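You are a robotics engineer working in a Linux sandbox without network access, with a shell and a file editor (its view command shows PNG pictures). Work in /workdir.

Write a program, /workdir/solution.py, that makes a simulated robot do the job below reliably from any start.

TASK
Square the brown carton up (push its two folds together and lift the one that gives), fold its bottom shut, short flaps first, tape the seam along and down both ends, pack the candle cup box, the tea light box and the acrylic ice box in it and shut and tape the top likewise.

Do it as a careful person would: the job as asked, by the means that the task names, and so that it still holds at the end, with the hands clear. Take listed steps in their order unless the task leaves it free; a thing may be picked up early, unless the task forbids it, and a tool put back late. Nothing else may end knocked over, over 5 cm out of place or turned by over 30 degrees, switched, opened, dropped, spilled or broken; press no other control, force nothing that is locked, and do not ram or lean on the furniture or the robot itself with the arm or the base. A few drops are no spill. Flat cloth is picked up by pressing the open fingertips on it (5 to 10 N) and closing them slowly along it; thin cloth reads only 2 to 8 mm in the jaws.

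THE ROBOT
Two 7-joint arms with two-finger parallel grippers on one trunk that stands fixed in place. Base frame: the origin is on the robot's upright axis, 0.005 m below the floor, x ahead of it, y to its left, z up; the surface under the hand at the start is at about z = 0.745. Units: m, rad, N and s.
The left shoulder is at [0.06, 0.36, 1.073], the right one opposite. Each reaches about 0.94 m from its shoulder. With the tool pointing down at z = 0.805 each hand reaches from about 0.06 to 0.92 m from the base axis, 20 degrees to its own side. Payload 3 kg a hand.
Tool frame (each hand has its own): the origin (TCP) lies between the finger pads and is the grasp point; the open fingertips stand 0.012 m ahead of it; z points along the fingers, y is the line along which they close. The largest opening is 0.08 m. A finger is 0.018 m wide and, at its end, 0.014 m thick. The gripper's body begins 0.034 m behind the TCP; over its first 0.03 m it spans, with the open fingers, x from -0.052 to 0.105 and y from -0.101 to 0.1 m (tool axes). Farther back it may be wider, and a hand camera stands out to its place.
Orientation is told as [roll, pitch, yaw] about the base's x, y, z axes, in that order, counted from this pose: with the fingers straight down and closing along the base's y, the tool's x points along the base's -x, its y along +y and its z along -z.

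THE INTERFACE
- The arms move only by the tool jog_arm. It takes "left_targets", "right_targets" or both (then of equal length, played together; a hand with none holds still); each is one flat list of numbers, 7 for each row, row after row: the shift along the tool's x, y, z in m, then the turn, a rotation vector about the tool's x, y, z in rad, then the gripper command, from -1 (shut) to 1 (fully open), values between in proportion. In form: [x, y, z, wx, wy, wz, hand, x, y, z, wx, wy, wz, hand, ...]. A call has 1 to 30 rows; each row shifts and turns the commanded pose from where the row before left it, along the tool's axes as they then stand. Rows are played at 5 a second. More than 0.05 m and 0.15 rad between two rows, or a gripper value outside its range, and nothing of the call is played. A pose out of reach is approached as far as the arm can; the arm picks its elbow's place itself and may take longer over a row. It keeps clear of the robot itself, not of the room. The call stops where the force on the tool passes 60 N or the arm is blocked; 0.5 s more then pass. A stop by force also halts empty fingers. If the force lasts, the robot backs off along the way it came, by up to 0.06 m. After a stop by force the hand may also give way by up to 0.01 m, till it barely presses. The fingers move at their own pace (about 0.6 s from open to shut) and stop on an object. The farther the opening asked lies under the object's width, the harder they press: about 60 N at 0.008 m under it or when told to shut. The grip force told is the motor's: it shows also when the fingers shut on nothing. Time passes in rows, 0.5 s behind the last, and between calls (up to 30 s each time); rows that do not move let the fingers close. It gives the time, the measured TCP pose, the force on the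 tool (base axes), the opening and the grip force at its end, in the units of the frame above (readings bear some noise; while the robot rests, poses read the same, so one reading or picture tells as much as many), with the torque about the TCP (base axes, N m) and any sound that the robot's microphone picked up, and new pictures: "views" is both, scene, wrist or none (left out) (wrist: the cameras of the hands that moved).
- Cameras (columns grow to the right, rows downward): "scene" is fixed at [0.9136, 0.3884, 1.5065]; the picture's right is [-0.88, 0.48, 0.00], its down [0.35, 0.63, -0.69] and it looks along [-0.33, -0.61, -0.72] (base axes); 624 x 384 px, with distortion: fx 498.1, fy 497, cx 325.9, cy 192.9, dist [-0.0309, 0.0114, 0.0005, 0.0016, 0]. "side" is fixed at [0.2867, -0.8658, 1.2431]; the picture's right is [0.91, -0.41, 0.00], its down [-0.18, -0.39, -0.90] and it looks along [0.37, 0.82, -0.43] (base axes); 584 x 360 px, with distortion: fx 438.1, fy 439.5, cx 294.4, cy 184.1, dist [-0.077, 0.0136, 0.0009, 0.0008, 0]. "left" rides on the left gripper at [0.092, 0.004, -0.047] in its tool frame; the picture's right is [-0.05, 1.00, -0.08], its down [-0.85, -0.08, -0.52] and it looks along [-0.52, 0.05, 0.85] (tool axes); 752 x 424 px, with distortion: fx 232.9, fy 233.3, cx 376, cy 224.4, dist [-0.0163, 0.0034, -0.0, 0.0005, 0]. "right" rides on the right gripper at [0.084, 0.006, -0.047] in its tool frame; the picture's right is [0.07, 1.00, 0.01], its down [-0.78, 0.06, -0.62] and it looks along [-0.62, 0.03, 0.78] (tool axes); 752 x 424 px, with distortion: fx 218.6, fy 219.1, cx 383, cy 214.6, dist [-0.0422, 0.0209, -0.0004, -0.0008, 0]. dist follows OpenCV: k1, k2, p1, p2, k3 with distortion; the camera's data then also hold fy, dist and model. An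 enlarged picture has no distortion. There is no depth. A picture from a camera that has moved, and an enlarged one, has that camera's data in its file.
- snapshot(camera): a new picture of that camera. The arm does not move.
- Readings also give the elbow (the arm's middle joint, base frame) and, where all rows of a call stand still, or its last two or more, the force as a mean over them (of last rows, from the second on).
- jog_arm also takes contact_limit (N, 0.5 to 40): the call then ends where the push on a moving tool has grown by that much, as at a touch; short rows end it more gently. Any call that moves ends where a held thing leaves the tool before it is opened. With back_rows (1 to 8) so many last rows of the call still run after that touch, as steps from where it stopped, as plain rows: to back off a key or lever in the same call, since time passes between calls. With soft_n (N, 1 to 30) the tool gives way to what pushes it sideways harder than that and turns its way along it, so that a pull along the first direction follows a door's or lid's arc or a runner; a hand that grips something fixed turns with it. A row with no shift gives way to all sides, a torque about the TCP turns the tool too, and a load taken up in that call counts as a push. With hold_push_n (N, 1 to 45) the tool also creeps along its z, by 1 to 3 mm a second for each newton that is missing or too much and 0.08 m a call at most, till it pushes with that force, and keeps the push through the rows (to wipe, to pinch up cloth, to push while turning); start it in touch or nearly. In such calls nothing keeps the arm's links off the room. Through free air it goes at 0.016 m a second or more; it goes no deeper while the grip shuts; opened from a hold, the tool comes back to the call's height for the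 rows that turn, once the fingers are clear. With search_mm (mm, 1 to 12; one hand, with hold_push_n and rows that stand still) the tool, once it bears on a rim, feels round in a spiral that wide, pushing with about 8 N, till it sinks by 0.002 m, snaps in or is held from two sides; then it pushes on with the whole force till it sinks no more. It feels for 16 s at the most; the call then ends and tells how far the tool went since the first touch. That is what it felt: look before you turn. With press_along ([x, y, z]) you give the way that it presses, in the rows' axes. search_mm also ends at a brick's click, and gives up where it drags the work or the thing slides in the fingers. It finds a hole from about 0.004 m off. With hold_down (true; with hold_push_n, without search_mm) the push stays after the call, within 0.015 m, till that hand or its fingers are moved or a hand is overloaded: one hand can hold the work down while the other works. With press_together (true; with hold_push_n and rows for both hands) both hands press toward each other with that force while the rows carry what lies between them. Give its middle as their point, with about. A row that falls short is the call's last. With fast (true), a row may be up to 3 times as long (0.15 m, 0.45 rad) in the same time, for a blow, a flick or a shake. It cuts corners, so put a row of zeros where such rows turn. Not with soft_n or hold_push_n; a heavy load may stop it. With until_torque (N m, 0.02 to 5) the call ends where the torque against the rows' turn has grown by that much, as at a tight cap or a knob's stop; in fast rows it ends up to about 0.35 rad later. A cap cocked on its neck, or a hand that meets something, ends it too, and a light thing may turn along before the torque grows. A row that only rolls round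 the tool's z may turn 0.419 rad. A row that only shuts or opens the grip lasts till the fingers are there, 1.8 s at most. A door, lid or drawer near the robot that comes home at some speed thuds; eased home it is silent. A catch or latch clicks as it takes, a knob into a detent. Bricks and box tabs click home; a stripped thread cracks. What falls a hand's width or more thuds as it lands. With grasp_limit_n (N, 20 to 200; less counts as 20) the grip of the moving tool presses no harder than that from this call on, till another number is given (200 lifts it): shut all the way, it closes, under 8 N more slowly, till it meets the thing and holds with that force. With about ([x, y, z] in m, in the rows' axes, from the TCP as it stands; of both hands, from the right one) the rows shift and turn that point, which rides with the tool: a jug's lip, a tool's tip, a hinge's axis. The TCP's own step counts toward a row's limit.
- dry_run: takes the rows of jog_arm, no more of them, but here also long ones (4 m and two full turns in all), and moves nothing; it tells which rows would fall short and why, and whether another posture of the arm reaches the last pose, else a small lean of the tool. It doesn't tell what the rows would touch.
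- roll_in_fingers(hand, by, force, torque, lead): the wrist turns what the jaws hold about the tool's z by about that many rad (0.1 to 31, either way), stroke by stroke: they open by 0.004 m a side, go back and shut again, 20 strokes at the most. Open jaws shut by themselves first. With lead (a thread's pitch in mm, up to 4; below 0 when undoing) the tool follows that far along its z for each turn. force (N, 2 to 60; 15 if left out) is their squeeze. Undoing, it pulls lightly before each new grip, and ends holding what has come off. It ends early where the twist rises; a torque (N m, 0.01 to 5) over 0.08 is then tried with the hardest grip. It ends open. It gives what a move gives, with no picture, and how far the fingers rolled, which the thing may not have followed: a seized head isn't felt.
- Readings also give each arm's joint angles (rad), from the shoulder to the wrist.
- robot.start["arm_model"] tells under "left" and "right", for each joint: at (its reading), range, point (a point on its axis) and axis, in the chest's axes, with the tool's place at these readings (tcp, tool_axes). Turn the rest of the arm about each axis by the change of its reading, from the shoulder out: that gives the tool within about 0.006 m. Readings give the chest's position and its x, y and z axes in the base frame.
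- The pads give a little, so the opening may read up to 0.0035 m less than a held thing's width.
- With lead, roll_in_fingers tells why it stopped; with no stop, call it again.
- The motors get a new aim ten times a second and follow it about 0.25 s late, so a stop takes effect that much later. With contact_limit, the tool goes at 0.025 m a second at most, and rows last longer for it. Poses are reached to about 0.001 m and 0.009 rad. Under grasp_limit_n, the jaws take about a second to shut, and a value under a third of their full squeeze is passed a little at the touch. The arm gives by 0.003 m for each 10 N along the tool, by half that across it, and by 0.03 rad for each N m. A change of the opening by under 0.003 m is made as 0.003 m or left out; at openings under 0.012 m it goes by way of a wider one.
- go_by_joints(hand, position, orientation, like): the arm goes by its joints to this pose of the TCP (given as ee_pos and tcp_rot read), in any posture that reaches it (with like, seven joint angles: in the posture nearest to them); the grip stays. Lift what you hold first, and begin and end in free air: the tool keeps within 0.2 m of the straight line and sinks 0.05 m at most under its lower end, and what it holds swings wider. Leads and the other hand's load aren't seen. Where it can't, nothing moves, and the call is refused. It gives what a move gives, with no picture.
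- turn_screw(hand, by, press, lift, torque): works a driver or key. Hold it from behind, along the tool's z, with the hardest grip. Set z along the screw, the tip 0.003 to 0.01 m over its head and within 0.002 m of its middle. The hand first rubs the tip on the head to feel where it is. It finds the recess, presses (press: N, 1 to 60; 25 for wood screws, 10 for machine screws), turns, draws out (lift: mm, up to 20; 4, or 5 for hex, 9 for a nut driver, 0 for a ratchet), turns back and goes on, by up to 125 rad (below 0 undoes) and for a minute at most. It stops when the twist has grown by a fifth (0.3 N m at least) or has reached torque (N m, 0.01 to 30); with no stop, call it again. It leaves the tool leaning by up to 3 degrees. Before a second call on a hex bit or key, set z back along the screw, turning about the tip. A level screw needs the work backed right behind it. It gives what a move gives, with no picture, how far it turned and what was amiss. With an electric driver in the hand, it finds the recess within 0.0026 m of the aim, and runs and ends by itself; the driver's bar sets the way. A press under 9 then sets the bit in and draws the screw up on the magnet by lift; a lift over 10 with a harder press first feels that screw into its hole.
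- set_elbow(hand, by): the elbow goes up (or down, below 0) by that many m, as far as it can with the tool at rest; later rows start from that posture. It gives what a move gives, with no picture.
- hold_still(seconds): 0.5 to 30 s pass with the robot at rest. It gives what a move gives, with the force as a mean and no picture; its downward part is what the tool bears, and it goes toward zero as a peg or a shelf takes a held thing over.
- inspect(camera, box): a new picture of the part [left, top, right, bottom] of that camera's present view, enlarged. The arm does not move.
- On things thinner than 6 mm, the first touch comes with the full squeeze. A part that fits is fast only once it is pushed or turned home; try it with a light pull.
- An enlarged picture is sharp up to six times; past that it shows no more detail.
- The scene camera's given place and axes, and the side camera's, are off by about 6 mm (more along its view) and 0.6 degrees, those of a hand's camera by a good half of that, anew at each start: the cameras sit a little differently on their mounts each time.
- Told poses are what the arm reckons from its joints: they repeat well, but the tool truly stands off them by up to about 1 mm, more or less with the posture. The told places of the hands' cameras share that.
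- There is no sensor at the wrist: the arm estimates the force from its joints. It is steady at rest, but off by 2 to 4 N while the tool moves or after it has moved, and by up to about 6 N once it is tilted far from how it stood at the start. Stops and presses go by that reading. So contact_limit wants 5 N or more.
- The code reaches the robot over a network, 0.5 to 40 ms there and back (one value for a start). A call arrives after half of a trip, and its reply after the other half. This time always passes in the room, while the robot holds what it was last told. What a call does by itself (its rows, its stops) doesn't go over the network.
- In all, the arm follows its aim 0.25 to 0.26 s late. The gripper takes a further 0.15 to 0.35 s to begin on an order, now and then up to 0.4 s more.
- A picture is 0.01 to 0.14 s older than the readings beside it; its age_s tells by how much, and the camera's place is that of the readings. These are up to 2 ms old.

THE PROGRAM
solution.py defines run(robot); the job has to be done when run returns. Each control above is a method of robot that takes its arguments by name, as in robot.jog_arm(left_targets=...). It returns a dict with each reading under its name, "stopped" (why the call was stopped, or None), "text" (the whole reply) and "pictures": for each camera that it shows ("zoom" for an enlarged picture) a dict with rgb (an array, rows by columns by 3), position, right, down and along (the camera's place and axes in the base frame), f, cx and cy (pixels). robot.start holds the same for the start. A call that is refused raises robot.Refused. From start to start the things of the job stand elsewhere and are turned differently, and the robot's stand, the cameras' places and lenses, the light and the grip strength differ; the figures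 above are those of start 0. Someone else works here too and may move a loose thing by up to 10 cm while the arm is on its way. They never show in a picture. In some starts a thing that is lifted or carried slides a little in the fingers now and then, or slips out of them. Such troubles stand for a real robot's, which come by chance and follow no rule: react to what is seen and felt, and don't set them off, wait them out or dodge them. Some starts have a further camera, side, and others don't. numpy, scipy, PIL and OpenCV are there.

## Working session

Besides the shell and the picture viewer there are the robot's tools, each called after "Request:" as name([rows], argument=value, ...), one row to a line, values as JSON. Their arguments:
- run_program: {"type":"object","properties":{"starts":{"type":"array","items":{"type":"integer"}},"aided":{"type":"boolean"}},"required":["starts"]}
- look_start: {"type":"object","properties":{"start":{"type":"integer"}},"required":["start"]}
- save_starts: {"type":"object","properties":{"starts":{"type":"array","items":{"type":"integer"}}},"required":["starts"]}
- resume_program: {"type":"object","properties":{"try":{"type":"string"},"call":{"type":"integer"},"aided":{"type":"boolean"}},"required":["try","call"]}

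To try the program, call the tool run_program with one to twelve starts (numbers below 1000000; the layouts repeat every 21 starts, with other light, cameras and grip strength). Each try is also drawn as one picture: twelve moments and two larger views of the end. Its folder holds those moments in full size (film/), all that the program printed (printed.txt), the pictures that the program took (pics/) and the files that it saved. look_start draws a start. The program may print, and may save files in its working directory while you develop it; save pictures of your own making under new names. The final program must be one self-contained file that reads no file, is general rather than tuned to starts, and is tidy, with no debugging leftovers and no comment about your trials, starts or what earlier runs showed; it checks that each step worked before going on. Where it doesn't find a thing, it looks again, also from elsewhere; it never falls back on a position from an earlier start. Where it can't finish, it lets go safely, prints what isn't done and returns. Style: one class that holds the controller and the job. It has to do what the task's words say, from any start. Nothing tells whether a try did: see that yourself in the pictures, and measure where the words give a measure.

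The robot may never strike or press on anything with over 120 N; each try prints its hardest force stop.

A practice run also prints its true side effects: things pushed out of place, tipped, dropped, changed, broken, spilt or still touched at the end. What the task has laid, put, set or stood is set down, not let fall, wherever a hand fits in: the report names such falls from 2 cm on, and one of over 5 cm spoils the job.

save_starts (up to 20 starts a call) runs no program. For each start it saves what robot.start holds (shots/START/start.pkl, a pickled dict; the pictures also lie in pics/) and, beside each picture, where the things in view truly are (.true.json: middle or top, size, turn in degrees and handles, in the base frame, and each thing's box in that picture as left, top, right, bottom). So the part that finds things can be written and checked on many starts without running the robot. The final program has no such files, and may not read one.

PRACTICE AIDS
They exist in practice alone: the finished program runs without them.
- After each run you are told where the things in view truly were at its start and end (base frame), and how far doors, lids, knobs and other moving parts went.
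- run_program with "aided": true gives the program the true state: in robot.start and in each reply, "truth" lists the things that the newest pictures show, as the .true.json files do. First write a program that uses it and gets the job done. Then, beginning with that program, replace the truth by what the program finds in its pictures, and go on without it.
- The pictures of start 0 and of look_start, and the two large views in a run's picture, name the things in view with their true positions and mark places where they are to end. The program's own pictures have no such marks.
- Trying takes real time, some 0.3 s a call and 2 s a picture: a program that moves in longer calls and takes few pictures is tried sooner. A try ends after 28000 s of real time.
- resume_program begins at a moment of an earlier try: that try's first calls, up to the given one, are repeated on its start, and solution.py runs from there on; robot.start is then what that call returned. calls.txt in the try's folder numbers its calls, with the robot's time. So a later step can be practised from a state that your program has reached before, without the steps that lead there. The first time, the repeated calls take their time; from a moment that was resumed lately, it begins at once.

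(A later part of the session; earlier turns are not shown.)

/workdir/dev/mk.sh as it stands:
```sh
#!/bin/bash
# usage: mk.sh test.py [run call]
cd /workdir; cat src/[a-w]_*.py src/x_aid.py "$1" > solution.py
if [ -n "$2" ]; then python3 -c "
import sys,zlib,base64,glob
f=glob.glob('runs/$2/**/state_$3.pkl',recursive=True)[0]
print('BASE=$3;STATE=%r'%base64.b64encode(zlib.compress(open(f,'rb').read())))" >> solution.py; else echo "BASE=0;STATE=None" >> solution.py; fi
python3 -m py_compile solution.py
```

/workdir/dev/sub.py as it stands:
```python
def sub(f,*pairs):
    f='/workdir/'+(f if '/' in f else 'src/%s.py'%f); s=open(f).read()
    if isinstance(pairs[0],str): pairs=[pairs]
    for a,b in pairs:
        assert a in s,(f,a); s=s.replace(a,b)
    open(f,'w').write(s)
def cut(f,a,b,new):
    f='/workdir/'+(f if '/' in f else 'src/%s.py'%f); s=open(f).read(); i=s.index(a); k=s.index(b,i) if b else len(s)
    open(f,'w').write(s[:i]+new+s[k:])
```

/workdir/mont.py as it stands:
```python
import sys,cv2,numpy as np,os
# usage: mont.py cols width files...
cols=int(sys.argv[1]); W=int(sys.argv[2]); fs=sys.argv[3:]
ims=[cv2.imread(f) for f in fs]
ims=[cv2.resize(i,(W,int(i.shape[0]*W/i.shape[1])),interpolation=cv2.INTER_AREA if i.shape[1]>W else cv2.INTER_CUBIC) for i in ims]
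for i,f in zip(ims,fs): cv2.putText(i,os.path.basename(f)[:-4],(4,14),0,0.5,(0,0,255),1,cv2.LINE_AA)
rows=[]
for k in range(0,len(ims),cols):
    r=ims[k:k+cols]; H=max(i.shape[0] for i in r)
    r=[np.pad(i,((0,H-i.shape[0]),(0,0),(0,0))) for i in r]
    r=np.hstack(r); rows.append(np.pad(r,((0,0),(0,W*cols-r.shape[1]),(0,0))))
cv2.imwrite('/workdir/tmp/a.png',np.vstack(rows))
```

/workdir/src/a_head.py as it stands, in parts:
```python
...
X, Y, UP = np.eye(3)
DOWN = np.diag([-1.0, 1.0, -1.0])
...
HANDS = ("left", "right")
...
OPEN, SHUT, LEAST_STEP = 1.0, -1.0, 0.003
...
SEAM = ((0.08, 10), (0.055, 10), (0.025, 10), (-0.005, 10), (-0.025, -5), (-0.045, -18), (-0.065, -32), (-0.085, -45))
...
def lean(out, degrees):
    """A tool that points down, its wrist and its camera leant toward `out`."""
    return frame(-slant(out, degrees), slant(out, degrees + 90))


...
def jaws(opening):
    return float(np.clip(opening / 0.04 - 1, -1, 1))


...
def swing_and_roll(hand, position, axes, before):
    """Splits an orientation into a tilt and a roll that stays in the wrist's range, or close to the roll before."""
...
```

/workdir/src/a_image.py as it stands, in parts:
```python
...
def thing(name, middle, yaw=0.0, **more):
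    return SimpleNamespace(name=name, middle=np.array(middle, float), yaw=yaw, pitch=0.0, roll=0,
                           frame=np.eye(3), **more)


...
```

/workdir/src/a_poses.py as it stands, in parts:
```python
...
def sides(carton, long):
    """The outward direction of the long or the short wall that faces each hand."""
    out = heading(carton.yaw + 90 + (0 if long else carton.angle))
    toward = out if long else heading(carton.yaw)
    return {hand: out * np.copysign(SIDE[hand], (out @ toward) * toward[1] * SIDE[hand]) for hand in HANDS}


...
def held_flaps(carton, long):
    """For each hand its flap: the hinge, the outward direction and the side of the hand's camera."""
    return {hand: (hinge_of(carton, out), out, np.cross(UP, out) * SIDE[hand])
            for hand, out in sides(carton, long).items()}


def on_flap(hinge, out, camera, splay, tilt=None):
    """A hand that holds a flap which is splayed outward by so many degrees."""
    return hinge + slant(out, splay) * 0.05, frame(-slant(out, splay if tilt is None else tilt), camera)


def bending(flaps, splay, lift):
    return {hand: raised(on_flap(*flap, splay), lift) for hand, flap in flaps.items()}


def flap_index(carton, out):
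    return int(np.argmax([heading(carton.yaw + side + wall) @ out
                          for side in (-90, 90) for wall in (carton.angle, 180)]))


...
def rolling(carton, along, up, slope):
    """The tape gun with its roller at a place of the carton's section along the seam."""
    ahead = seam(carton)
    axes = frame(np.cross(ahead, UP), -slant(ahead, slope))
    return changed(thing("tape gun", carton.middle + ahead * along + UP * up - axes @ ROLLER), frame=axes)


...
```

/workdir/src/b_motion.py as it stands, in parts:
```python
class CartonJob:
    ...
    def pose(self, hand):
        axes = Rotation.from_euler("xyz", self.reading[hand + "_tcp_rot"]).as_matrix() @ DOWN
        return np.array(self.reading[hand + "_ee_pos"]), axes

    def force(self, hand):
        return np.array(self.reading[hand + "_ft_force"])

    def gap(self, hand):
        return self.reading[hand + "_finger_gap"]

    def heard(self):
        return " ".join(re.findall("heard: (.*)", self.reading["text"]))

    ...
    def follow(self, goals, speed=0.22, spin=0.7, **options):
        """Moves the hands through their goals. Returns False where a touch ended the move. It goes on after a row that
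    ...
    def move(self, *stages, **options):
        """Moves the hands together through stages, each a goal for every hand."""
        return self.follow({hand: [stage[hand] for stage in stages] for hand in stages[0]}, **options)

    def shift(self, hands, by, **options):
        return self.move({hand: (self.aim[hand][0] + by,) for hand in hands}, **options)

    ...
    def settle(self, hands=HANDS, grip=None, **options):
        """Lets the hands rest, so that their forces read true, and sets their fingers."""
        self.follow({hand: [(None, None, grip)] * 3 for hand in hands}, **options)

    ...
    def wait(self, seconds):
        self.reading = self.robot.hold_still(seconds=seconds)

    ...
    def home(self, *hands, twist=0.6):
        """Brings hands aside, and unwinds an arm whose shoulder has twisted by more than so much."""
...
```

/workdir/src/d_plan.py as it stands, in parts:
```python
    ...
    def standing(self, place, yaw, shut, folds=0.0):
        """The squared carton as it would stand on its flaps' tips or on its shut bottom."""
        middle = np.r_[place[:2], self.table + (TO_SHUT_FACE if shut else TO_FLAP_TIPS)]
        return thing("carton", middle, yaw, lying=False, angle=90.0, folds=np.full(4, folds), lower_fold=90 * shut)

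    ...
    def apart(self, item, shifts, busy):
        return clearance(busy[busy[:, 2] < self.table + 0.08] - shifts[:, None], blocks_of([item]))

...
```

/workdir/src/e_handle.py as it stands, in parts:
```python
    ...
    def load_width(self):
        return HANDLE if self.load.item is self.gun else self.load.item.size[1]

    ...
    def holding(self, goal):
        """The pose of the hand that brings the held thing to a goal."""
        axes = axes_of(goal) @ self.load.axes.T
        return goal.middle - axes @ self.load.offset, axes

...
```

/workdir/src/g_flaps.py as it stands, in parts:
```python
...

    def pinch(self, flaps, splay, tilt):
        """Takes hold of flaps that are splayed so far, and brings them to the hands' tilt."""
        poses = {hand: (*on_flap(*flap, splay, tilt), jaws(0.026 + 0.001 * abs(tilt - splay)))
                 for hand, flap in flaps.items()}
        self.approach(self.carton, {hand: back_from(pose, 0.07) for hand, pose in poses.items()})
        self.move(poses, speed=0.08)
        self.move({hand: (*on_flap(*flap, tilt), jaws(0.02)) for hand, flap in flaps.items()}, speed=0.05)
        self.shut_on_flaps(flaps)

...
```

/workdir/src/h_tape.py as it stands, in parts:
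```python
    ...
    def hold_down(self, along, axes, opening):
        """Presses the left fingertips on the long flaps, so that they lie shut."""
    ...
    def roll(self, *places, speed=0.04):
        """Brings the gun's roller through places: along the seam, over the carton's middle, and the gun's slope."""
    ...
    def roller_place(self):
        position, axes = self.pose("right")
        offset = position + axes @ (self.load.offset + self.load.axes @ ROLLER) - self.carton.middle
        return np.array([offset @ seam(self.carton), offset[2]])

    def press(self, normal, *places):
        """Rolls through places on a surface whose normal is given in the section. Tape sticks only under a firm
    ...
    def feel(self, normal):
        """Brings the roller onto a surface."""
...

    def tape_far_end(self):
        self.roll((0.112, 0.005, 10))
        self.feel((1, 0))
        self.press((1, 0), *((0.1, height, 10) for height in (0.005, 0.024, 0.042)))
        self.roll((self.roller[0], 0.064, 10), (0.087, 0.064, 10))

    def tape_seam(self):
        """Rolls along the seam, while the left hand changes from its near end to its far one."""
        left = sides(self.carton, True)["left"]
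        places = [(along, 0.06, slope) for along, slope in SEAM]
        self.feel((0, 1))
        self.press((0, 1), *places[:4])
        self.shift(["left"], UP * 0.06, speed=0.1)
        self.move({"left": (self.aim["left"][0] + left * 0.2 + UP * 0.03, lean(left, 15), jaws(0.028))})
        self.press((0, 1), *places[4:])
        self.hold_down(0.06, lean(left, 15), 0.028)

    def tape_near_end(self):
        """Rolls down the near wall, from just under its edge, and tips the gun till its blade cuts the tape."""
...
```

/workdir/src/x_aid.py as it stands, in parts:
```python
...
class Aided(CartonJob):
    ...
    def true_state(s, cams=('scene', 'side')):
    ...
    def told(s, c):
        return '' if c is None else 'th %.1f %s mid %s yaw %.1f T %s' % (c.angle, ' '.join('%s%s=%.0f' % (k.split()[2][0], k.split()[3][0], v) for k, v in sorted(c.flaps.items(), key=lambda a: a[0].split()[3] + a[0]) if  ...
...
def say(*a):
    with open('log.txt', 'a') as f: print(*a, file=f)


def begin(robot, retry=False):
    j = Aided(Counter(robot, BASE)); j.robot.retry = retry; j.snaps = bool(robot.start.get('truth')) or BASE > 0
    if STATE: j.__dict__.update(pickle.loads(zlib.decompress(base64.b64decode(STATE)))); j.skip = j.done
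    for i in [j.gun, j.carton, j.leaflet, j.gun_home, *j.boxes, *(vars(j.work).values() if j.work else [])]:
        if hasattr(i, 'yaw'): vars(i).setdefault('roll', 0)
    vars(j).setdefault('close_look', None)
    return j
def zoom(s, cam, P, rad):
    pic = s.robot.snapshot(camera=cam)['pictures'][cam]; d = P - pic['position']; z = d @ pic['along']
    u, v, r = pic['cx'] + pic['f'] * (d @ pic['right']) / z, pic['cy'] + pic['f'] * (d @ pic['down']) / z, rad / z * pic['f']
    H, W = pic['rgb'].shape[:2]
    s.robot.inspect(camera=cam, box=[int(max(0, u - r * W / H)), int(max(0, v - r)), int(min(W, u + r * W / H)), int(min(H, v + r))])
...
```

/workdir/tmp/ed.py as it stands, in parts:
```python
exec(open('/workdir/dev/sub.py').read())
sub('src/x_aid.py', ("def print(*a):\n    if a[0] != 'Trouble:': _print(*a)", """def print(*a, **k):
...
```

```bash
cd /workdir && for r in 111_start98 128_start143; do echo $r; grep "load: tape" runs/$r/log.txt | tail -1 | cut -c1-150; grep " roll: .* gap " runs/$r/log.txt | head -17 | sed 's/ L\[.*\] gap/ gap/; s/ th .*//' ; done; grep -n "def follow" -A40 src/b_motion.py | cut -d- -f2-
```

```text
111_start98
304 load: tape gun off [3. 0. 1.] yaw 0.0 pitch 1.0 shift [ 0.3 -0.  -0.2] support 0.35 gap 0.0220 30 N
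228 roll: [ 0.14   0.007 10.   ] [0.1396 0.0078] R[ 0.8  1.8 -3.6] gap 22.0
232 roll: [ 0.118  0.007 10.   ] [0.1171 0.0071] R[ 0.6  2.  -4.7] gap 22.0
235 roll: [ 0.1033  0.007  10.    ] [0.1086 0.0062] R[ 4.9  3.2 -4.9] gap 22.0
238 roll: [ 0.0983  0.007  10.    ] [0.1049 0.0057] R[ 6.2  2.9 -3.1] gap 22.2
241 roll: [ 0.0983  0.048  10.    ] [0.1035 0.0468] R[ 5.6  2.4 -5.3] gap 22.2
244 roll: [ 0.0906  0.069  10.    ] [0.0906 0.0689] R[ 0.5  1.4 -3.7] gap 22.0
247 roll: [ 0.0886  0.0611 10.    ] [0.0882 0.0615] R[ 0.3  3.8 -3.6] gap 22.0
250 roll: [ 0.0886  0.0598 10.    ] [0.088  0.0598] R[-0.5  2.1 -3.2] gap 22.0
253 roll: [ 0.0886  0.0584 10.    ] [0.0876 0.0592] R[ 0.8  1.6 -0.2] gap 22.0
256 roll: [-0.005  0.055 10.   ] [-0.0073  0.0585] R[2.5 2.6 6.4] gap 22.0
262 roll: [ -0.085    0.0533 -45.    ] [-0.0805  0.0581] R[1.7 2.9 4.4] gap 22.0
271 roll: [ -0.117   0.041 -65.   ] [-0.1181  0.0408] R[-0.7  1.2 -4.1] gap 22.0
274 roll: [ -0.1061   0.041  -65.    ] [-0.1073  0.0406] R[-1.2  2.6 -4.9] gap 22.0
277 roll: [ -0.1036   0.041  -65.    ] [-0.1062  0.039 ] R[-4.   0.3 -4.4] gap 22.0
280 roll: [ -0.1003   0.041  -65.    ] [-0.1039  0.0391] R[-5.5  1.7 -2.5] gap 22.0
283 roll: [ -0.1003   0.005  -65.    ] [-0.1018  0.0037] R[ 0.   0.8 -4.3] gap 22.0
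286 roll: [ -0.1003   0.005  -54.    ] [-0.1027  0.0043] R[-4.4 -0.1 -4.9] gap 22.0
128_start143
463 roll: [ -0.111   0.041 -65.   ] [-0.1111  0.04  ] R[-0.1  2.  -2. ] gap 21.8
466 roll: [ -0.1062   0.041  -65.    ] [-0.106   0.0407] R[-0.7  1.6 -2.6] gap 21.8
469 roll: [ -0.1011   0.041  -65.    ] [-0.1023  0.0393] R[-2.8  1.5 -2.5] gap 21.8
477 roll: [ -0.0974   0.038  -65.    ] [-0.1022  0.0385] R[-11.2   1.3   4.3] gap 21.8
485 roll: [ -0.0973   0.022  -65.    ] [-0.0973  0.0206] R[-1.7  1.4 -1.6] gap 22.2
70:    def follow(self, goals, speed=0.22, spin=0.7, **options):
        """Moves the hands through their goals. Returns False where a touch ended the move. It goes on after a row that
        fell a little short, after an alarm about a thing that is still held, and once after a jolt at the force
        limit."""
        rows, jolted = self.rows(goals, speed, spin), False
        for _ in range(MOST_CALLS):
            targets = {hand + "_targets": self.targets(hand, rows[hand][:30]) for hand in rows}
            self.reading = self.robot.jog_arm(**targets, **options)
            stopped, short = self.reading["stopped"] or "", re.search(r"out of reach.*?row (\d+)", self.reading["text"])
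            alarm = re.search(r"row (\d+) \((left|right) hand.*left the tool", stopped)
            jolt = not jolted and re.search(r"row (\d+).*its limit at 6[01] N", stopped)
            played = int((alarm or jolt or short or (0, 30))[1])
            wanted = {hand: rows[hand][:played][-1] for hand in rows}
            rows = {hand: [wanted[hand]] * bool(stopped) + rows[hand][played:] for hand in rows}
            for hand, row in wanted.items():
                self.aim[hand], self.grip[hand] = self.pose(hand) if stopped or short else row[:2], row[2]
            if alarm:
                require(self.keeps_hold(alarm[2]), stopped)
            elif stopped and not jolt:
                require("contact_limit" in options, stopped)
                return False
            require(not short or all(alike(row, self.aim[hand]) for hand, row in wanted.items()),
                    "a pose was out of reach")
            if not all(rows.values()):
                return True
            if stopped or short:
                rows, jolted = self.rows(rows, 1.1 * speed if stopped else 0.245, 0.72), jolted or jolt
        raise RuntimeError("a move does not come to its end")

    def move(self, *stages, **options):
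        """Moves the hands together through stages, each a goal for every hand."""
        return self.follow({hand: [stage[hand] for stage in stages] for hand in stages[0]}, **options)

    def shift(self, hands, by, **options):
        return self.move({hand: (self.aim[hand][0] + by,) for hand in hands}, **options)

    def withdraw(self, hands, distance, speed=0.1):
        self.move({hand: back_from(self.aim[hand], distance) for hand in hands}, speed=speed)

    def settle(self, hands=HANDS, grip=None, **options):
        """Lets the hands rest, so that their forces read true, and sets their fingers."""
```

```bash
cd /workdir && cat > tmp/e.py <<'E'
exec(open('dev/sub.py').read())
sub('h_tape', '''    def tape_far_end(self):
        self.roll((0.112, 0.005, 10))
''', '''    def tape_far_end(self):
        """Rolls up the far wall and over its edge: the farther, the more the gun has given way in the jaws."""
        self.roll((0.112, 0.005, 10))
''')
sub('h_tape', '''        self.roll((self.roller[0], 0.064, 10), (0.087, 0.064, 10))
''', '''        self.roll((self.roller[0], 0.064, 10), (min(0.087, self.roller_place()[0] - 0.02), 0.064, 10))

    def free_roller(self):
        """Lifts the roller onto the seam where it has caught on the far edge, so that the gun pries the jaws apart."""
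        for _ in range(3):
            if self.gap("right") < self.load_width() + 0.002:
                return
            self.roll((0.07, 0.062, 10), (0.07, 0.077, 10), (0.065, 0.066, 10))
            self.feel((0, 1))
        raise RuntimeError("the roller does not come free")
''')
sub('h_tape', '''        places = [(along, 0.06, slope) for along, slope in SEAM]
        self.feel((0, 1))
        self.press((0, 1), *places[:4])
''', '''        places = [(min(along, self.roller[0]), 0.06, slope) for along, slope in SEAM]
        self.feel((0, 1))
        self.press((0, 1), *places[:2])
        self.free_roller()
        self.press((0, 1), *places[2:4])
''')
sub('g_flaps', '''    def pinch(self, flaps, splay, tilt):
        """Takes hold of flaps that are splayed so far, and brings them to the hands' tilt."""
        poses = {hand: (*on_flap(*flap, splay, tilt), jaws(0.026 + 0.001 * abs(tilt - splay)))
                 for hand, flap in flaps.items()}
''', '''    def pinch(self, flaps, splays, tilt):
        """Takes hold of flaps that are splayed so far, and brings them to the hands' tilt."""
        gaps = {hand: max(0.026 + 0.001 * abs(tilt - splays[hand]), flap_room(self.carton)) for hand in flaps}
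        poses = {hand: (*on_flap(*flap, splays[hand], tilt), jaws(gaps[hand])) for hand, flap in flaps.items()}
''')
E
grep -n "def load_width" -A4 src/*.py; grep -n "def settle" -A12 src/b_motion.py; grep -n "def let_go" -A10 src/*.py; grep -n "def approach" -A36 src/*.py | cut -d- -f3-; grep -n "def jaws" -A3 src/*.py; cat runs/143_start188/printed.txt
grep -h -B1 -A3 "step 5 stand_up" runs/13[68]_*/log.txt | grep -v "^==\|^--" | cut -c1-190 | head -70
```

```text
src/e_handle.py:101:    def load_width(self):
src/e_handle.py-102-        return HANDLE if self.load.item is self.gun else self.load.item.size[1]
src/e_handle.py-103-
src/e_handle.py-104-    def has_load(self):
src/e_handle.py-105-        hand = self.load.hand
109:    def settle(self, hands=HANDS, grip=None, **options):
110-        """Lets the hands rest, so that their forces read true, and sets their fingers."""
111-        self.follow({hand: [(None, None, grip)] * 3 for hand in hands}, **options)
112-
113-    def set_jaws(self, hand, *openings):
114-        self.follow({hand: [(None, None, jaws(opening)) for opening in openings for _ in range(4)]})
115-
116-    def let_go(self, hands, opening=0.04, distance=0.06):
117-        self.settle(hands, jaws(opening))
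118-        self.withdraw(hands, distance)
119-
120-    def wait(self, seconds):
121-        self.reading = self.robot.hold_still(seconds=seconds)
src/b_motion.py:116:    def let_go(self, hands, opening=0.04, distance=0.06):
src/b_motion.py-117-        self.settle(hands, jaws(opening))
src/b_motion.py-118-        self.withdraw(hands, distance)
src/b_motion.py-119-
src/b_motion.py-120-    def wait(self, seconds):
src/b_motion.py-121-        self.reading = self.robot.hold_still(seconds=seconds)
src/b_motion.py-122-
src/b_motion.py-123-    def above(self, hand, position, axes, height):
src/b_motion.py-124-        """A place at least so high over the table, as nearly above a pose as the arm reaches."""
src/b_motion.py-125-        position = np.r_[position[:2], max(position[2], self.table + height)]
src/b_motion.py-126-        while np.linalg.norm(wrist(hand, position, axes)) > 0.97 * ARM:
src/c_look.py:124:    def approach(self, item, goals):
        """Travels to poses close by a thing, and makes sure that it has not been moved meanwhile: it has to show where
        it was found, or where the last close look showed it."""
        views, there, elsewhere = self.look_from(goals), changed(item), changed(item)
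        support = fit(views, [there], knobs_of(there))
        gain = locate(views, elsewhere, 0.12, item.yaw + np.arange(-30, 31, 3)) - support
        seen = elsewhere if gain > 0.12 else there
        self.log("approach", item, there, elsewhere, gain, support)
        before, self.close_look = self.close_look or item, seen
        require(near(seen, item, 0.008 if support > 0.33 else 0.02, 6) or near(seen, before, 0.005, 3),
                "the %s has been moved" % item.name)

    def find_carton(self):
        """Looks at the standing carton, and at how far each of its upper flaps is folded. Returns the views."""
        views = self.find(self.carton)
        for index in (1, 3, 0, 2):
            self.carton.folds[index] = seen_fold(views, self.carton, index)
        fit(views, [self.carton], knobs_of(self.carton))
        self.log("carton", views)
        return views

src/a_head.py:150:def jaws(opening):
src/a_head.py-151-    return float(np.clip(opening / 0.04 - 1, -1, 1))
src/a_head.py-152-
src/a_head.py-153-
Trouble: stopped in row 2 (left hand): the held thing left the tool; the commanded pose is now the measured one
Trouble: a flap is not in the fingers
Trouble: a flap is not in the fingers
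Trouble: a flap is not in the fingers
Trouble: a flap is not in the fingers
Trouble: a pose was out of reach
Trouble: a flap is not in the fingers
Trouble: the carton is not to be seen
Trouble: the carton is not to be seen
Trouble: the carton is not to be seen
Stopped (the carton is not to be seen). Not done: squaring the carton up, and all that follows it.
101 carton: at [0.467 0.075 0.854] -90.1 ang 38.3 folds [  1. -15.  -4.   1.] || 
103 approach: carton at [0.467 0.075 0.854] -90.1 ang 38.3 | there at [0.468 0.076 0.854] -90.1 ang 38.7 | gain 0.01 support 0.37 twist left 0.68 twist right 0.88
118 found: carton at [0.462 0.081 0.854] -91.2 ang 91.6 support 0.46
118 carton: at [0.462 0.081 0.854] -91.2 ang 91.6 folds [-13. -14. -11.  -0.] || 
87 carton: at [0.509 0.035 0.852] -90.1 ang 34.5 folds [  1. -10.  -4.   1.] || 
89 approach: carton at [0.509 0.035 0.852] -90.1 ang 34.5 | there at [0.51  0.035 0.852] -90.3 ang 34.2 | gain 0.01 support 0.35 twist right 1.31
105 found: carton at [0.511 0.032 0.852] -91.9 ang 91.6 support 0.44 twist right 0.62
105 carton: at [0.511 0.032 0.852] -91.9 ang 91.6 folds [-11. -10. -10.  -0.] || 
130 carton: at [ 0.574 -0.028  0.866] -91.5 ang 36.6 folds [ -0. -17.  -4.  -0.] || 
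132 approach: carton at [ 0.574 -0.028  0.866] -91.5 ang 36.6 | there at [ 0.574 -0.028  0.866] -91.6 ang 36.9 | gain 0.01 support 0.38
147 found: carton at [ 0.575 -0.028  0.866] -90.3 ang 90.4 support 0.48
147 carton: at [ 0.575 -0.028  0.866] -90.3 ang 90.3 folds [-10. -23. -12.   1.] || 
91 carton: at [ 0.564 -0.02   0.864] -89.6 ang 39.3 folds [  0. -19.  -1.   1.] || 
93 approach: carton at [ 0.564 -0.02   0.864] -89.6 ang 39.3 | there at [ 0.565 -0.019  0.864] -89.9 ang 39.4 | gain 0.00 support 0.38 twist right 0.81
108 found: carton at [ 0.56  -0.016  0.864] -90.6 ang 90.3 support 0.44
108 carton: at [ 0.56  -0.016  0.864] -90.5 ang 90.2 folds [-12. -21. -11.   0.] || 
101 carton: at [ 0.567 -0.028  0.867] -87.7 ang 35.3 folds [-0. -5. -4.  1.] || 
103 approach: carton at [ 0.567 -0.028  0.867] -87.7 ang 35.3 | there at [ 0.567 -0.028  0.867] -87.7 ang 35.5 | gain 0.00 support 0.36 twist right 0.85
118 found: carton at [ 0.576 -0.029  0.867] -90.7 ang 91.1 support 0.49
118 carton: at [ 0.576 -0.029  0.867] -90.7 ang 91.4 folds [-10.  -5. -12.   2.] || 
116 carton: at [ 0.61  -0.016  0.858] -90.1 ang 37.9 folds [ -0. -18.  -4.  -0.] || 
118 approach: carton at [ 0.61  -0.016  0.858] -90.1 ang 37.9 | there at [ 0.611 -0.016  0.858] -90.1 ang 38.2 | gain 0.00 support 0.39
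133 found: carton at [ 0.606 -0.015  0.858] -90.4 ang 91.1 support 0.49 twist right 0.63
133 carton: at [ 0.606 -0.015  0.858] -90.4 ang 91.2 folds [-10. -27. -12.   1.] || 
113 carton: at [ 0.554 -0.016  0.854] -80.9 ang 37.9 folds [ -1. -10.  -4.   1.] || 
115 approach: carton at [ 0.554 -0.016  0.854] -80.9 ang 37.9 | there at [ 0.554 -0.016  0.854] -81.1 ang 37.7 | gain 0.00 support 0.37 twist right 0.85
131 found: carton at [ 0.558 -0.016  0.854] -81.4 ang 91.1 support 0.49 twist right 0.68
131 carton: at [ 0.558 -0.017  0.854] -81.4 ang 91.2 folds [-11. -12. -12.   1.] || 
115 carton: at [ 0.557 -0.011  0.864] -90.1 ang 33.6 folds [  1. -10.  -4.   0.] || 
117 approach: carton at [ 0.557 -0.011  0.864] -90.1 ang 33.6 | there at [ 0.557 -0.011  0.864] -90.1 ang 34.0 | gain -0.00 support 0.37 twist left 0.94 twist right 1.45
134 found: carton at [ 0.559 -0.017  0.864] -91.4 ang 91.3 support 0.46
134 carton: at [ 0.559 -0.017  0.864] -91.2 ang 91.4 folds [-12. -10. -11.   1.] || 
113 carton: at [0.553 0.017 0.868] -90.7 ang 38.4 folds [ -0. -10.  -3.  -0.] || 
115 approach: carton at [0.553 0.017 0.868] -90.7 ang 38.4 | there at [0.553 0.017 0.868] -90.7 ang 37.8 | gain 0.01 support 0.37 twist left 0.60 twist right 0.80
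130 found: carton at [0.559 0.015 0.868] -90.6 ang 90.6 support 0.46
130 carton: at [0.559 0.015 0.868] -90.5 ang 90.6 folds [-12. -12. -11.   0.] || 
131 carton: at [ 0.558 -0.016  0.851] -79.6 ang 36.3 folds [ -1. -14.  -4.   1.] || 
133 approach: carton at [ 0.558 -0.016  0.851] -79.6 ang 36.3 | there at [ 0.558 -0.016  0.851] -80.0 ang 36.6 | gain 0.00 support 0.36 twist right 1.09
150 found: carton at [ 0.562 -0.013  0.851] -80.2 ang 89.4 support 0.46
150 carton: at [ 0.562 -0.014  0.851] -80.3 ang 89.4 folds [-11. -17. -10.   1.] || 
119 carton: at [ 0.611 -0.124  0.865] -86.6 ang 33.9 folds [-2. -5. -0.  1.] || 
121 approach: carton at [ 0.611 -0.124  0.865] -86.6 ang 33.9 | there at [ 0.612 -0.124  0.865] -86.7 ang 33.6 | gain 0.01 support 0.37
136 found: carton at [ 0.625 -0.127  0.865] -91.7 ang 91.9 support 0.51
136 carton: at [ 0.626 -0.127  0.865] -91.6 ang 92.0 folds [-10.  -6. -12.   1.] || 
117 carton: at [ 0.536 -0.006  0.854] -79.8 ang 42.9 folds [ -0. -15.  -5.   1.] || 
119 approach: carton at [ 0.536 -0.006  0.854] -79.8 ang 42.9 | there at [ 0.537 -0.005  0.854] -79.7 ang 42.3 | gain 0.00 support 0.37
134 found: carton at [0.529 0.004 0.854] -81.0 ang 90.9 support 0.48
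134 carton: at [0.529 0.004 0.854] -80.9 ang 91.0 folds [-10. -15. -11.   1.] || 
122 carton: at [ 0.539 -0.129  0.854] -80.1 ang 38.6 folds [ -2. -15.  -4.   1.] || 
125 approach: carton at [ 0.539 -0.129  0.854] -80.1 ang 38.6 | there at [ 0.539 -0.129  0.854] -80.4 ang 38.5 | gain -0.00 support 0.35 twist left 1.08
141 found: carton at [ 0.544 -0.124  0.854] -80.1 ang 90.7 support 0.46 twist left 0.68
141 carton: at [ 0.544 -0.124  0.854] -80.1 ang 90.7 folds [-12. -18. -10.   1.] || 
112 carton: at [0.497 0.153 0.85 ] 96.8 ang 36.7 folds [ -5. -10.   1.  -3.] || 
114 approach: carton at [0.497 0.153 0.85 ] 96.8 ang 36.7 | there at [0.498 0.154 0.85 ] 96.6 ang 37.0 | gain 0.00 support 0.41
130 found: carton at [0.495 0.16  0.85 ] 99.2 ang 90.8 support 0.51 twist right 0.81
130 carton: at [0.495 0.16  0.85 ] 99.2 ang 90.8 folds [-12. -10. -11.  -3.] || 
100 carton: at [ 0.549 -0.009  0.859] -88.9 ang 33.5 folds [-1. -6. -4.  0.] || 
102 approach: carton at [ 0.549 -0.009  0.859] -88.9 ang 33.5 | there at [ 0.549 -0.01   0.859] -88.8 ang 33.5 | gain 0.00 support 0.37 twist right 1.33
118 found: carton at [ 0.559 -0.016  0.859] -91.6 ang 91.7 support 0.47 twist right 0.70
118 carton: at [ 0.559 -0.016  0.859] -91.6 ang 91.9 folds [-11.  -7. -12.   0.] || 
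97 carton: at [ 0.578 -0.031  0.863] -90.2 ang 33.4 folds [-1. -4. -1.  1.] || 
99 approach: carton at [ 0.578 -0.031  0.863] -90.2 ang 33.4 | there at [ 0.579 -0.032  0.863] -90.2 ang 33.1 | gain 0.00 support 0.41 twist left 0.74
114 found: carton at [ 0.591 -0.033  0.863] -91.7 ang 91.8 support 0.50
114 carton: at [ 0.592 -0.033  0.863] -91.6 ang 91.9 folds [-11.  -4. -11.   1.] || 
102 carton: at [ 0.603 -0.023  0.859] -89.9 ang 44.5 folds [ -0. -14.  -3.   1.] || 
105 approach: carton at [ 0.603 -0.023  0.859] -89.9 ang 44.5 | there at [ 0.604 -0.024  0.859] -89.7 ang 43.5 | gain 0.00 support 0.42 twist left 1.00 twist right 0.89
122 found: carton at [ 0.607 -0.017  0.859] -92.1 ang 91.8 support 0.45 twist left 0.74
122 carton: at [ 0.607 -0.017  0.859] -91.8 ang 91.7 folds [-11. -19. -11.  -0.] || 
104 carton: at [0.471 0.07  0.862] -89.0 ang 34.3 folds [ 0. -6. -2.  0.] || 
106 approach: carton at [0.471 0.07  0.862] -89.0 ang 34.3 | there at [0.471 0.071 0.862] -88.8 ang 34.2 | gain 0.00 support 0.36 twist right 0.71
```

```bash
cd /workdir && python3 - <<'E'
s=open('tmp/e.py').read()
s=s[:s.index("sub('g_flaps'")]
s+='''
sub('g_flaps', """    def pinch(self, flaps, splay, tilt):""", """    def pinch(self, flaps, splays, tilt, gap=0.026):""")
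sub('g_flaps', """(*on_flap(*flap, splay, tilt), jaws(0.026 + 0.001 * abs(tilt - splay)))
                 for hand, flap in flaps.items()}""", """(*on_flap(*flap, splay, tilt), jaws(gap + 0.001 * abs(tilt - splay)))
                 for (hand, flap), splay in zip(flaps.items(), splays)}""")
sub('g_flaps', "self.pinch(flaps, 0, 35", "self.pinch(flaps, (0, 0), 35")
sub('g_flaps', """self.pinch({"left": flaps[0]}, splay, tilt)""", """self.pinch({"left": flaps[0]}, [splay], tilt)""")
sub('f_open', """        self.pinch(held_flaps(carton, False), 5 - np.mean(carton.folds[::2]), 10)
        self.move(bending(held_flaps(carton, False), 25, 0.03), speed=0.1)
""", """        flaps = held_flaps(carton, False)
        splays = [5 - carton.folds[flap_index(carton, out)] for _, out, _ in flaps.values()]
        self.pinch(flaps, splays, 10, np.interp(carton.angle, (32, 42), (0.028, 0.04)))
        self.move(bending(flaps, 25, 0.03), speed=0.1)
""")
sub('j_job', """        self.settle(free, OPEN)
""", """        self.follow({hand: [(None, None, jaws(0.04) if self.gap(hand) < 0.01 else OPEN)] * 3 for hand in free})
""")
'''
open('tmp/e.py','w').write(s)
E
python3 tmp/e.py && cat > dev/t_209.py <<'E'


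def run(robot):
    s = begin(robot, False); s.snaps = False
    try:
        c = s.true_state(); say(s.told(c))
        s.table = c.middle[2] - 0.119
        lp, la = s.pose('left')
        s.carton = s.standing(c.middle + [0.0016, -0.0022, 0], -0.75, False, 90.0); s.squared = True
        s.gun = thing('tape gun', [0.8, -0.4, 0.776])
        s.load = SimpleNamespace(hand='right', item=s.gun, offset=np.array([0, 0, 0.001]), axes=DOWN, empty=0.0)
        s.grip = {'left': jaws(0.074), 'right': SHUT}
        for h in HANDS: s.wound[h] = swing_and_roll(h, *s.pose(h), 99)[3]
        s.roller = np.array([-0.003, 0.0653, 10]); s.holding_down = True
        s.aim['right'] = s.holding(rolling(s.carton, *s.roller))
        log = s.log
        def tell(t, *a): say(t, s.roller, s.roller_place(), s.force('right'), 'L', s.force('left'), round(s.gap('right'), 4), s.heard())
        s.log = tell
        Z = lambda: (zoom(s, 'side', s.carton.middle + UP * 0.05, 0.13), say(s.told(s.true_state())))
        s.roll((0.055, 0.058, 10)); Z()
        s.free_roller(); Z()
        left = sides(s.carton, True)["left"]
        places = [(along, 0.06, slope) for along, slope in SEAM]
        s.press((0, 1), *places[2:4]); Z()
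        s.shift(["left"], UP * 0.06, speed=0.1); tell('up')
        s.move({"left": (s.aim["left"][0] + left * 0.2 + UP * 0.03, lean(left, 15), jaws(0.028))}); tell('aside')
        s.press((0, 1), *places[4:])
        s.hold_down(0.06, lean(left, 15), 0.028); Z()
        s.tape_near_end()
        s.shift(["left"], UP * 0.08, speed=0.1); s.home('left')
        s.roll((-0.13, 0.15, -10), speed=0.15); s.wait(5); Z()
        zoom(s, 'scene', s.carton.middle + UP * 0.05, 0.13)
    except Exception as e: say('CRASH', traceback.format_exc())
E
dev/mk.sh dev/t_209.py; grep -n "OPEN" src/*.py | cut -c1-150
```

```text
src/a_head.py:18:OPEN, SHUT, LEAST_STEP = 1.0, -1.0, 0.003
src/a_head.py:31:OPENING = ((FLAT, -0.02, 10, 20), (FLAT, 0, 10, 20), (FLAT, 0.018, 10, 20), (6, 0.018, 10, 20), (15, 0.012, 10, 20),
src/a_head.py:218:def arm_points(hand, position, axes, grip=OPEN):
src/a_poses.py:24:    return [(hand, (*on_flap(hinge - slant(bottom, 45) * 0.014, bottom, along * along[1] * SIDE[hand], 45), OPEN))
src/a_poses.py:125:            "right": (carton.middle - out * 0.03 + UP * (SHORT_HINGE + BOARD + 0.012 + height), frame(-UP, -out), OPEN)}
src/a_poses.py:134:        poses[hand] = touching(spot, out, axes), axes, OPEN
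src/a_poses.py:195:        spot, grip = item.middle + heading(item.yaw) * LENGTH / 2 + UP * 0.008, OPEN
src/b_motion.py:8:        self.grip = {hand: OPEN for hand in HANDS}
src/c_look.py:10:            self.move({hand: (offset + [x, y * SIDE[hand], z], lean(-heading(-inward * SIDE[hand]), tilt), OPEN)
src/c_look.py:96:            options.append((1000 * beyond - seen + 2 * abs(away - distance), (position, axes, OPEN)))
src/d_plan.py:72:            stages, ways = [opening(turned, *stage) for stage in OPENING[::3]], self.ways_to_raise(ajar, 0.02)
src/e_handle.py:6:        if pose[2] == OPEN:
src/e_handle.py:63:        self.settle([hand], OPEN)
src/e_handle.py:239:        self.approach(gun, {hand: (*raised(poses[0], 0.05), OPEN)})
src/e_handle.py:252:        beside = end[0] + np.cross(out, UP) * 0.2 + UP * 0.05, lean(np.cross(out, UP), 40), OPEN
src/f_open.py:8:            spare = [room(*way, blocks) for stage in OPENING for way in opening(carton, *stage).items()]
src/f_open.py:20:        stages = [opening(self.carton, *stage) for stage in OPENING]
src/g_flaps.py:107:        self.approach(carton, {hand: (carton.middle + slant(out, 35) * 0.22, lean(out, 25), OPEN)
src/h_tape.py:58:            self.travel({"left": (self.carton.middle - ahead * 0.04 + UP * 0.34, lean(-ahead, 45), OPEN)})
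src/h_tape.py:118:            views += self.look_from({hand: (carton.middle + out * 0.1 + UP * 0.15, lean(out, 0), OPEN)})
src/j_job.py:11:        self.follow({hand: [(None, None, jaws(0.04) if self.gap(hand) < 0.01 else OPEN)] * 3 for hand in free})
```

Request:
resume_program(try="143_start209", call=219, aided=true)

```text
start 209: the program ran to its end; ended at 666 s after 14 calls; force stops 0; side effects: carton back bottom is still touched; carton front bottom is still touched; carton taper is still touched; picture: runs/146_start209/film.png
truly, at the start (base frame, m): brown carton middle [0.649, -0.271, 0.749], turned -33.0 degrees; candle cup box middle [0.785, -0.097, 0.768], turned 63.0 degrees; brown carton inside top [0.625, -0.309, 0.818], turned -33.0 degrees; tea light box middle [0.602, 0.026, 0.766], turned -42.0 degrees; acrylic ice box middle [0.423, -0.028, 0.767], turned 81.0 degrees; brown carton left bottom flap middle [0.582, -0.324, 0.755], turned to 0.0 degrees (shut 90.0, open 0.0); brown carton front bottom flap middle [0.603, -0.343, 0.749], turned to 0.0 degrees (shut 90.0, open 0.0); brown carton left top flap middle [0.671, -0.188, 0.755], turned to 0.0 degrees (shut 90.0, open 0.0); brown carton left wall middle [0.626, -0.256, 0.755], turned to 2.0 degrees (shut 90.0, open 0.0); brown carton front top flap middle [0.696, -0.2, 0.749], turned to 0.0 degrees (shut 90.0, open 0.0); brown carton back bottom flap middle [0.715, -0.417, 0.758], turned to 0.0 degrees (shut 90.0, open 0.0)
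truly, at the end (base frame, m): brown carton middle [0.573, 0.037, 0.866], turned -180.0 degrees; candle cup box middle [0.8, -0.651, 0.768], turned -27.0 degrees; brown carton inside top [0.574, -0.032, 0.911], turned -180.0 degrees; tea light box middle [0.765, 0.131, 0.766], turned 18.0 degrees; acrylic ice box middle [0.798, -0.103, 0.767], turned 141.0 degrees; brown carton right bottom flap middle [0.511, -0.033, 0.913], turned to 90.0 degrees (shut 90.0, open 0.0); brown carton right wall middle [0.477, -0.033, 0.866], turned to 89.5 degrees (shut 90.0, open 0.0); red tape gun middle [0.724, -0.032, 1.067], turned 38.0 degrees; brown carton back bottom flap middle [0.573, -0.067, 0.917], turned to 90.3 degrees (shut 90.0, open 0.0); brown carton front bottom flap middle [0.574, 0.003, 0.917], turned to 90.3 degrees (shut 90.0, open 0.0); brown carton back wall middle [0.573, -0.102, 0.866], turned to 90.5 degrees (shut 90.0, open 0.0); brown carton right top flap middle [0.477, -0.033, 0.785], turned to 0.9 degrees (shut 90.0, open 0.0); brown carton back top flap middle [0.573, -0.101, 0.781], turned to 0.6 degrees (shut 90.0, open 0.0); brown carton front top flap middle [0.573, 0.036, 0.781], turned to 1.9 degrees (shut 90.0, open 0.0); brown carton left wall middle [0.67, -0.032, 0.866], turned to 89.5 degrees (shut 90.0, open 0.0); brown carton left top flap middle [0.671, -0.032, 0.785], turned to -1.3 degrees (shut 90.0, open 0.0)
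truly, parts that move: brown carton left bottom flap turns from 90 (shut) to 0 (open) degrees: 0 at the start, 0 to 0 on the way, 0 at the end; brown carton front bottom flap turns from 90 (shut) to 0 (open) degrees: 0 at the start, 0 to 90.3 on the way, 90.3 at the end; brown carton left top flap turns from 90 (shut) to 0 (open) degrees: 0 at the start, -1.3 to 0 on the way, -1.3 at the end; brown carton left wall turns from 90 (shut) to 0 (open) degrees: 2 at the start, 2 to 89.5 on the way, 89.5 at the end; brown carton front top flap turns from 90 (shut) to 0 (open) degrees: 0 at the start, 0 to 2 on the way, 1.9 at the end; brown carton back bottom flap turns from 90 (shut) to 0 (open) degrees: 0 at the start, 0 to 90.3 on the way, 90.3 at the end; brown carton right bottom flap turns from 90 (shut) to 0 (open) degrees: 90 at the start, 90 to 90 on the way, 90 at the end; brown carton right wall turns from 90 (shut) to 0 (open) degrees: 89.5 at the start, 89.5 to 89.5 on the way, 89.5 at the end
```

```bash
cd /workdir && cat runs/146_start209/log.txt | cut -c1-230; python3 mont.py 3 600 $(ls $PWD/runs/146_start209/pics/*zoom.png)
```

```text
th 89.5 bb=90 fb=90 rb=90 mid [ 0.572 -0.032  0.866] yaw -179.7 T [-0.002  0.001 -1.   ]
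  [3] ['heard: rip']
roll [ 0.055  0.058 10.   ] [0.056  0.0576] [-1.6  5.9 -2.2] L [-5.  -0.6 16.6] 0.0285 rip
th 89.5 bb=90 fb=90 rb=90 mid [ 0.573 -0.032  0.866] yaw -179.6 T [-0.002 -0.001 -1.   ]
  [8] ['heard: rip']
roll [ 0.065  0.066 10.   ] [0.0726 0.0726] [ 4.   6.8 15.9] L [-4.3 -0.6 16.3] 0.0253 rip
roll [ 0.065   0.0694 10.    ] [0.0721 0.0727] [3.9 8.5 9.5] L [-4.8 -0.6 16.2] 0.0253 
roll [ 0.065   0.0695 10.    ] [0.0721 0.0727] [3.9 8.5 9.5] L [-4.7 -0.6 16.5] 0.0253 
roll [ 0.065   0.0695 10.    ] [0.0721 0.0727] [3.8 8.5 9.6] L [-4.7 -0.7 16.4] 0.0253 
roll [ 0.065   0.0695 10.    ] [0.0721 0.0727] [3.8 8.5 9.5] L [-4.6 -0.6 16.4] 0.0253 
roll [ 0.065   0.0695 10.    ] [0.0721 0.0727] [3.9 8.5 9.6] L [-4.6 -0.7 16.5] 0.0253 
roll [ 0.065   0.0695 10.    ] [0.0721 0.0727] [3.8 8.4 9.6] L [-4.5 -0.6 16.4] 0.0253 
CRASH Traceback (most recent call last):
  File "solution.py", line 2290, in run
    s.free_roller(); Z()
    ~~~~~~~~~~~~~^^
  File "solution.py", line 2018, in free_roller
    self.feel((0, 1))
    ~~~~~~~~~^^^^^^^^
  File "solution.py", line 1984, in feel
    raise RuntimeError("the roller does not meet the carton")
RuntimeError: the roller does not meet the carton
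```

View /workdir/tmp/a.png

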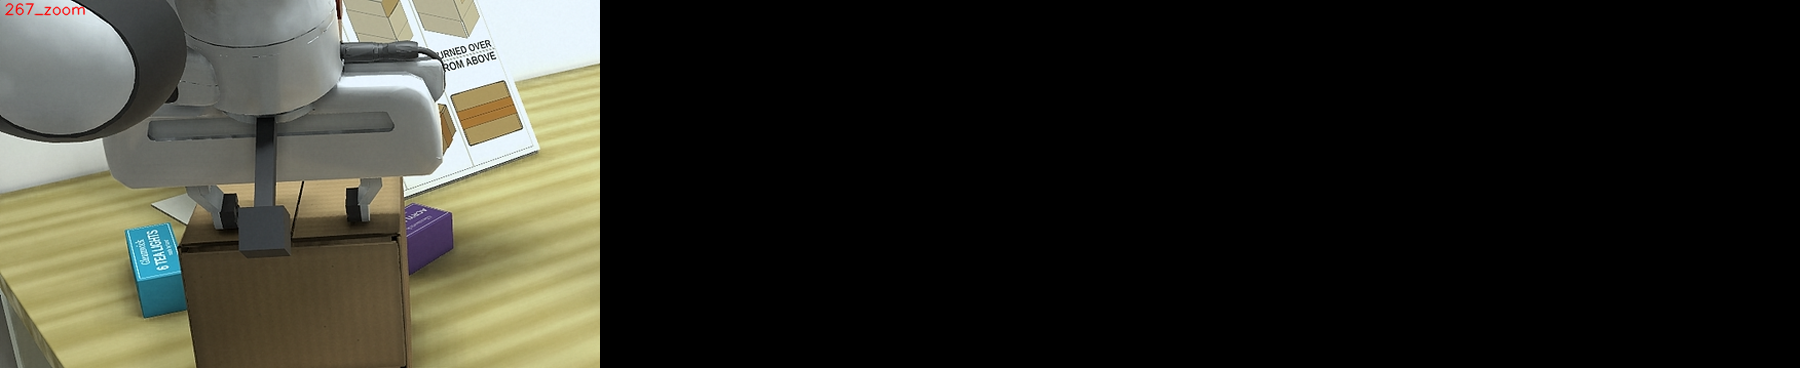

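```bash
cd /workdir && cat > tmp/e.py <<'E'
exec(open('dev/sub.py').read())
sub('h_tape', "self.roll((0.07, 0.062, 10), (0.07, 0.077, 10), (0.065, 0.066, 10))", "self.roll((0.07, 0.062, 10), (0.07, 0.088, 10), (0.055, 0.074, 10))")
E
python3 tmp/e.py; sed -i "s/Z = lambda: (zoom(s, 'side', s.carton.middle + UP \* 0.05, 0.13)/Z = lambda: (zoom(s, 'scene', s.carton.middle + UP * 0.05, 0.13)/" dev/t_209.py; dev/mk.sh dev/t_209.py
```

```text
(no output)
```

Request:
resume_program(try="143_start209", call=219, aided=true)

```text
start 209: the program ran to its end; ended at 702 s after 41 calls; force stops 0; side effects: carton front bottom is still touched; carton taper is still touched; picture: runs/147_start209/film.png
truly, at the start (base frame, m): brown carton middle [0.649, -0.271, 0.749], turned -33.0 degrees; candle cup box middle [0.785, -0.097, 0.768], turned 63.0 degrees; brown carton inside top [0.625, -0.309, 0.818], turned -33.0 degrees; tea light box middle [0.602, 0.026, 0.766], turned -42.0 degrees; acrylic ice box middle [0.423, -0.028, 0.767], turned 81.0 degrees; brown carton left bottom flap middle [0.582, -0.324, 0.755], turned to 0.0 degrees (shut 90.0, open 0.0); brown carton front bottom flap middle [0.603, -0.343, 0.749], turned to 0.0 degrees (shut 90.0, open 0.0); brown carton left top flap middle [0.671, -0.188, 0.755], turned to 0.0 degrees (shut 90.0, open 0.0); brown carton left wall middle [0.626, -0.256, 0.755], turned to 2.0 degrees (shut 90.0, open 0.0); brown carton front top flap middle [0.696, -0.2, 0.749], turned to 0.0 degrees (shut 90.0, open 0.0); brown carton back bottom flap middle [0.715, -0.417, 0.758], turned to 0.0 degrees (shut 90.0, open 0.0)
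truly, at the end (base frame, m): brown carton middle [0.576, 0.036, 0.866], turned -180.0 degrees; candle cup box middle [0.8, -0.651, 0.768], turned -27.0 degrees; brown carton inside top [0.576, -0.033, 0.911], turned -180.0 degrees; tea light box middle [0.765, 0.131, 0.766], turned 18.0 degrees; acrylic ice box middle [0.798, -0.103, 0.767], turned 141.0 degrees; brown carton left bottom flap middle [0.638, -0.033, 0.913], turned to 90.0 degrees (shut 90.0, open 0.0); brown carton front bottom flap middle [0.576, 0.002, 0.917], turned to 90.4 degrees (shut 90.0, open 0.0); brown carton back bottom flap middle [0.575, -0.068, 0.917], turned to 90.3 degrees (shut 90.0, open 0.0); brown carton left wall middle [0.672, -0.033, 0.866], turned to 89.5 degrees (shut 90.0, open 0.0); red tape gun middle [0.363, -0.026, 1.0], turned -1.0 degrees; brown carton back wall middle [0.575, -0.103, 0.866], turned to 90.5 degrees (shut 90.0, open 0.0); brown carton right bottom flap middle [0.513, -0.034, 0.913], turned to 90.0 degrees (shut 90.0, open 0.0); brown carton left top flap middle [0.673, -0.033, 0.785], turned to -1.2 degrees (shut 90.0, open 0.0); brown carton right wall middle [0.479, -0.034, 0.866], turned to 89.5 degrees (shut 90.0, open 0.0); brown carton front top flap middle [0.576, 0.036, 0.781], turned to 0.6 degrees (shut 90.0, open 0.0); brown carton back top flap middle [0.575, -0.102, 0.781], turned to 1.5 degrees (shut 90.0, open 0.0)
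truly, parts that move: brown carton left bottom flap turns from 90 (shut) to 0 (open) degrees: 0 at the start, 0 to 90 on the way, 90 at the end; brown carton front bottom flap turns from 90 (shut) to 0 (open) degrees: 0 at the start, 0 to 90.4 on the way, 90.4 at the end; brown carton left top flap turns from 90 (shut) to 0 (open) degrees: 0 at the start, -1.3 to 0 on the way, -1.2 at the end; brown carton left wall turns from 90 (shut) to 0 (open) degrees: 2 at the start, 2 to 89.5 on the way, 89.5 at the end; brown carton front top flap turns from 90 (shut) to 0 (open) degrees: 0 at the start, -1.5 to 2.6 on the way, 0.6 at the end; brown carton back bottom flap turns from 90 (shut) to 0 (open) degrees: 0 at the start, 0 to 90.3 on the way, 90.3 at the end; brown carton right bottom flap turns from 90 (shut) to 0 (open) degrees: 90 at the start, 90 to 90 on the way, 90 at the end; brown carton right wall turns from 90 (shut) to 0 (open) degrees: 89.5 at the start, 89.5 to 89.5 on the way, 89.5 at the end
```

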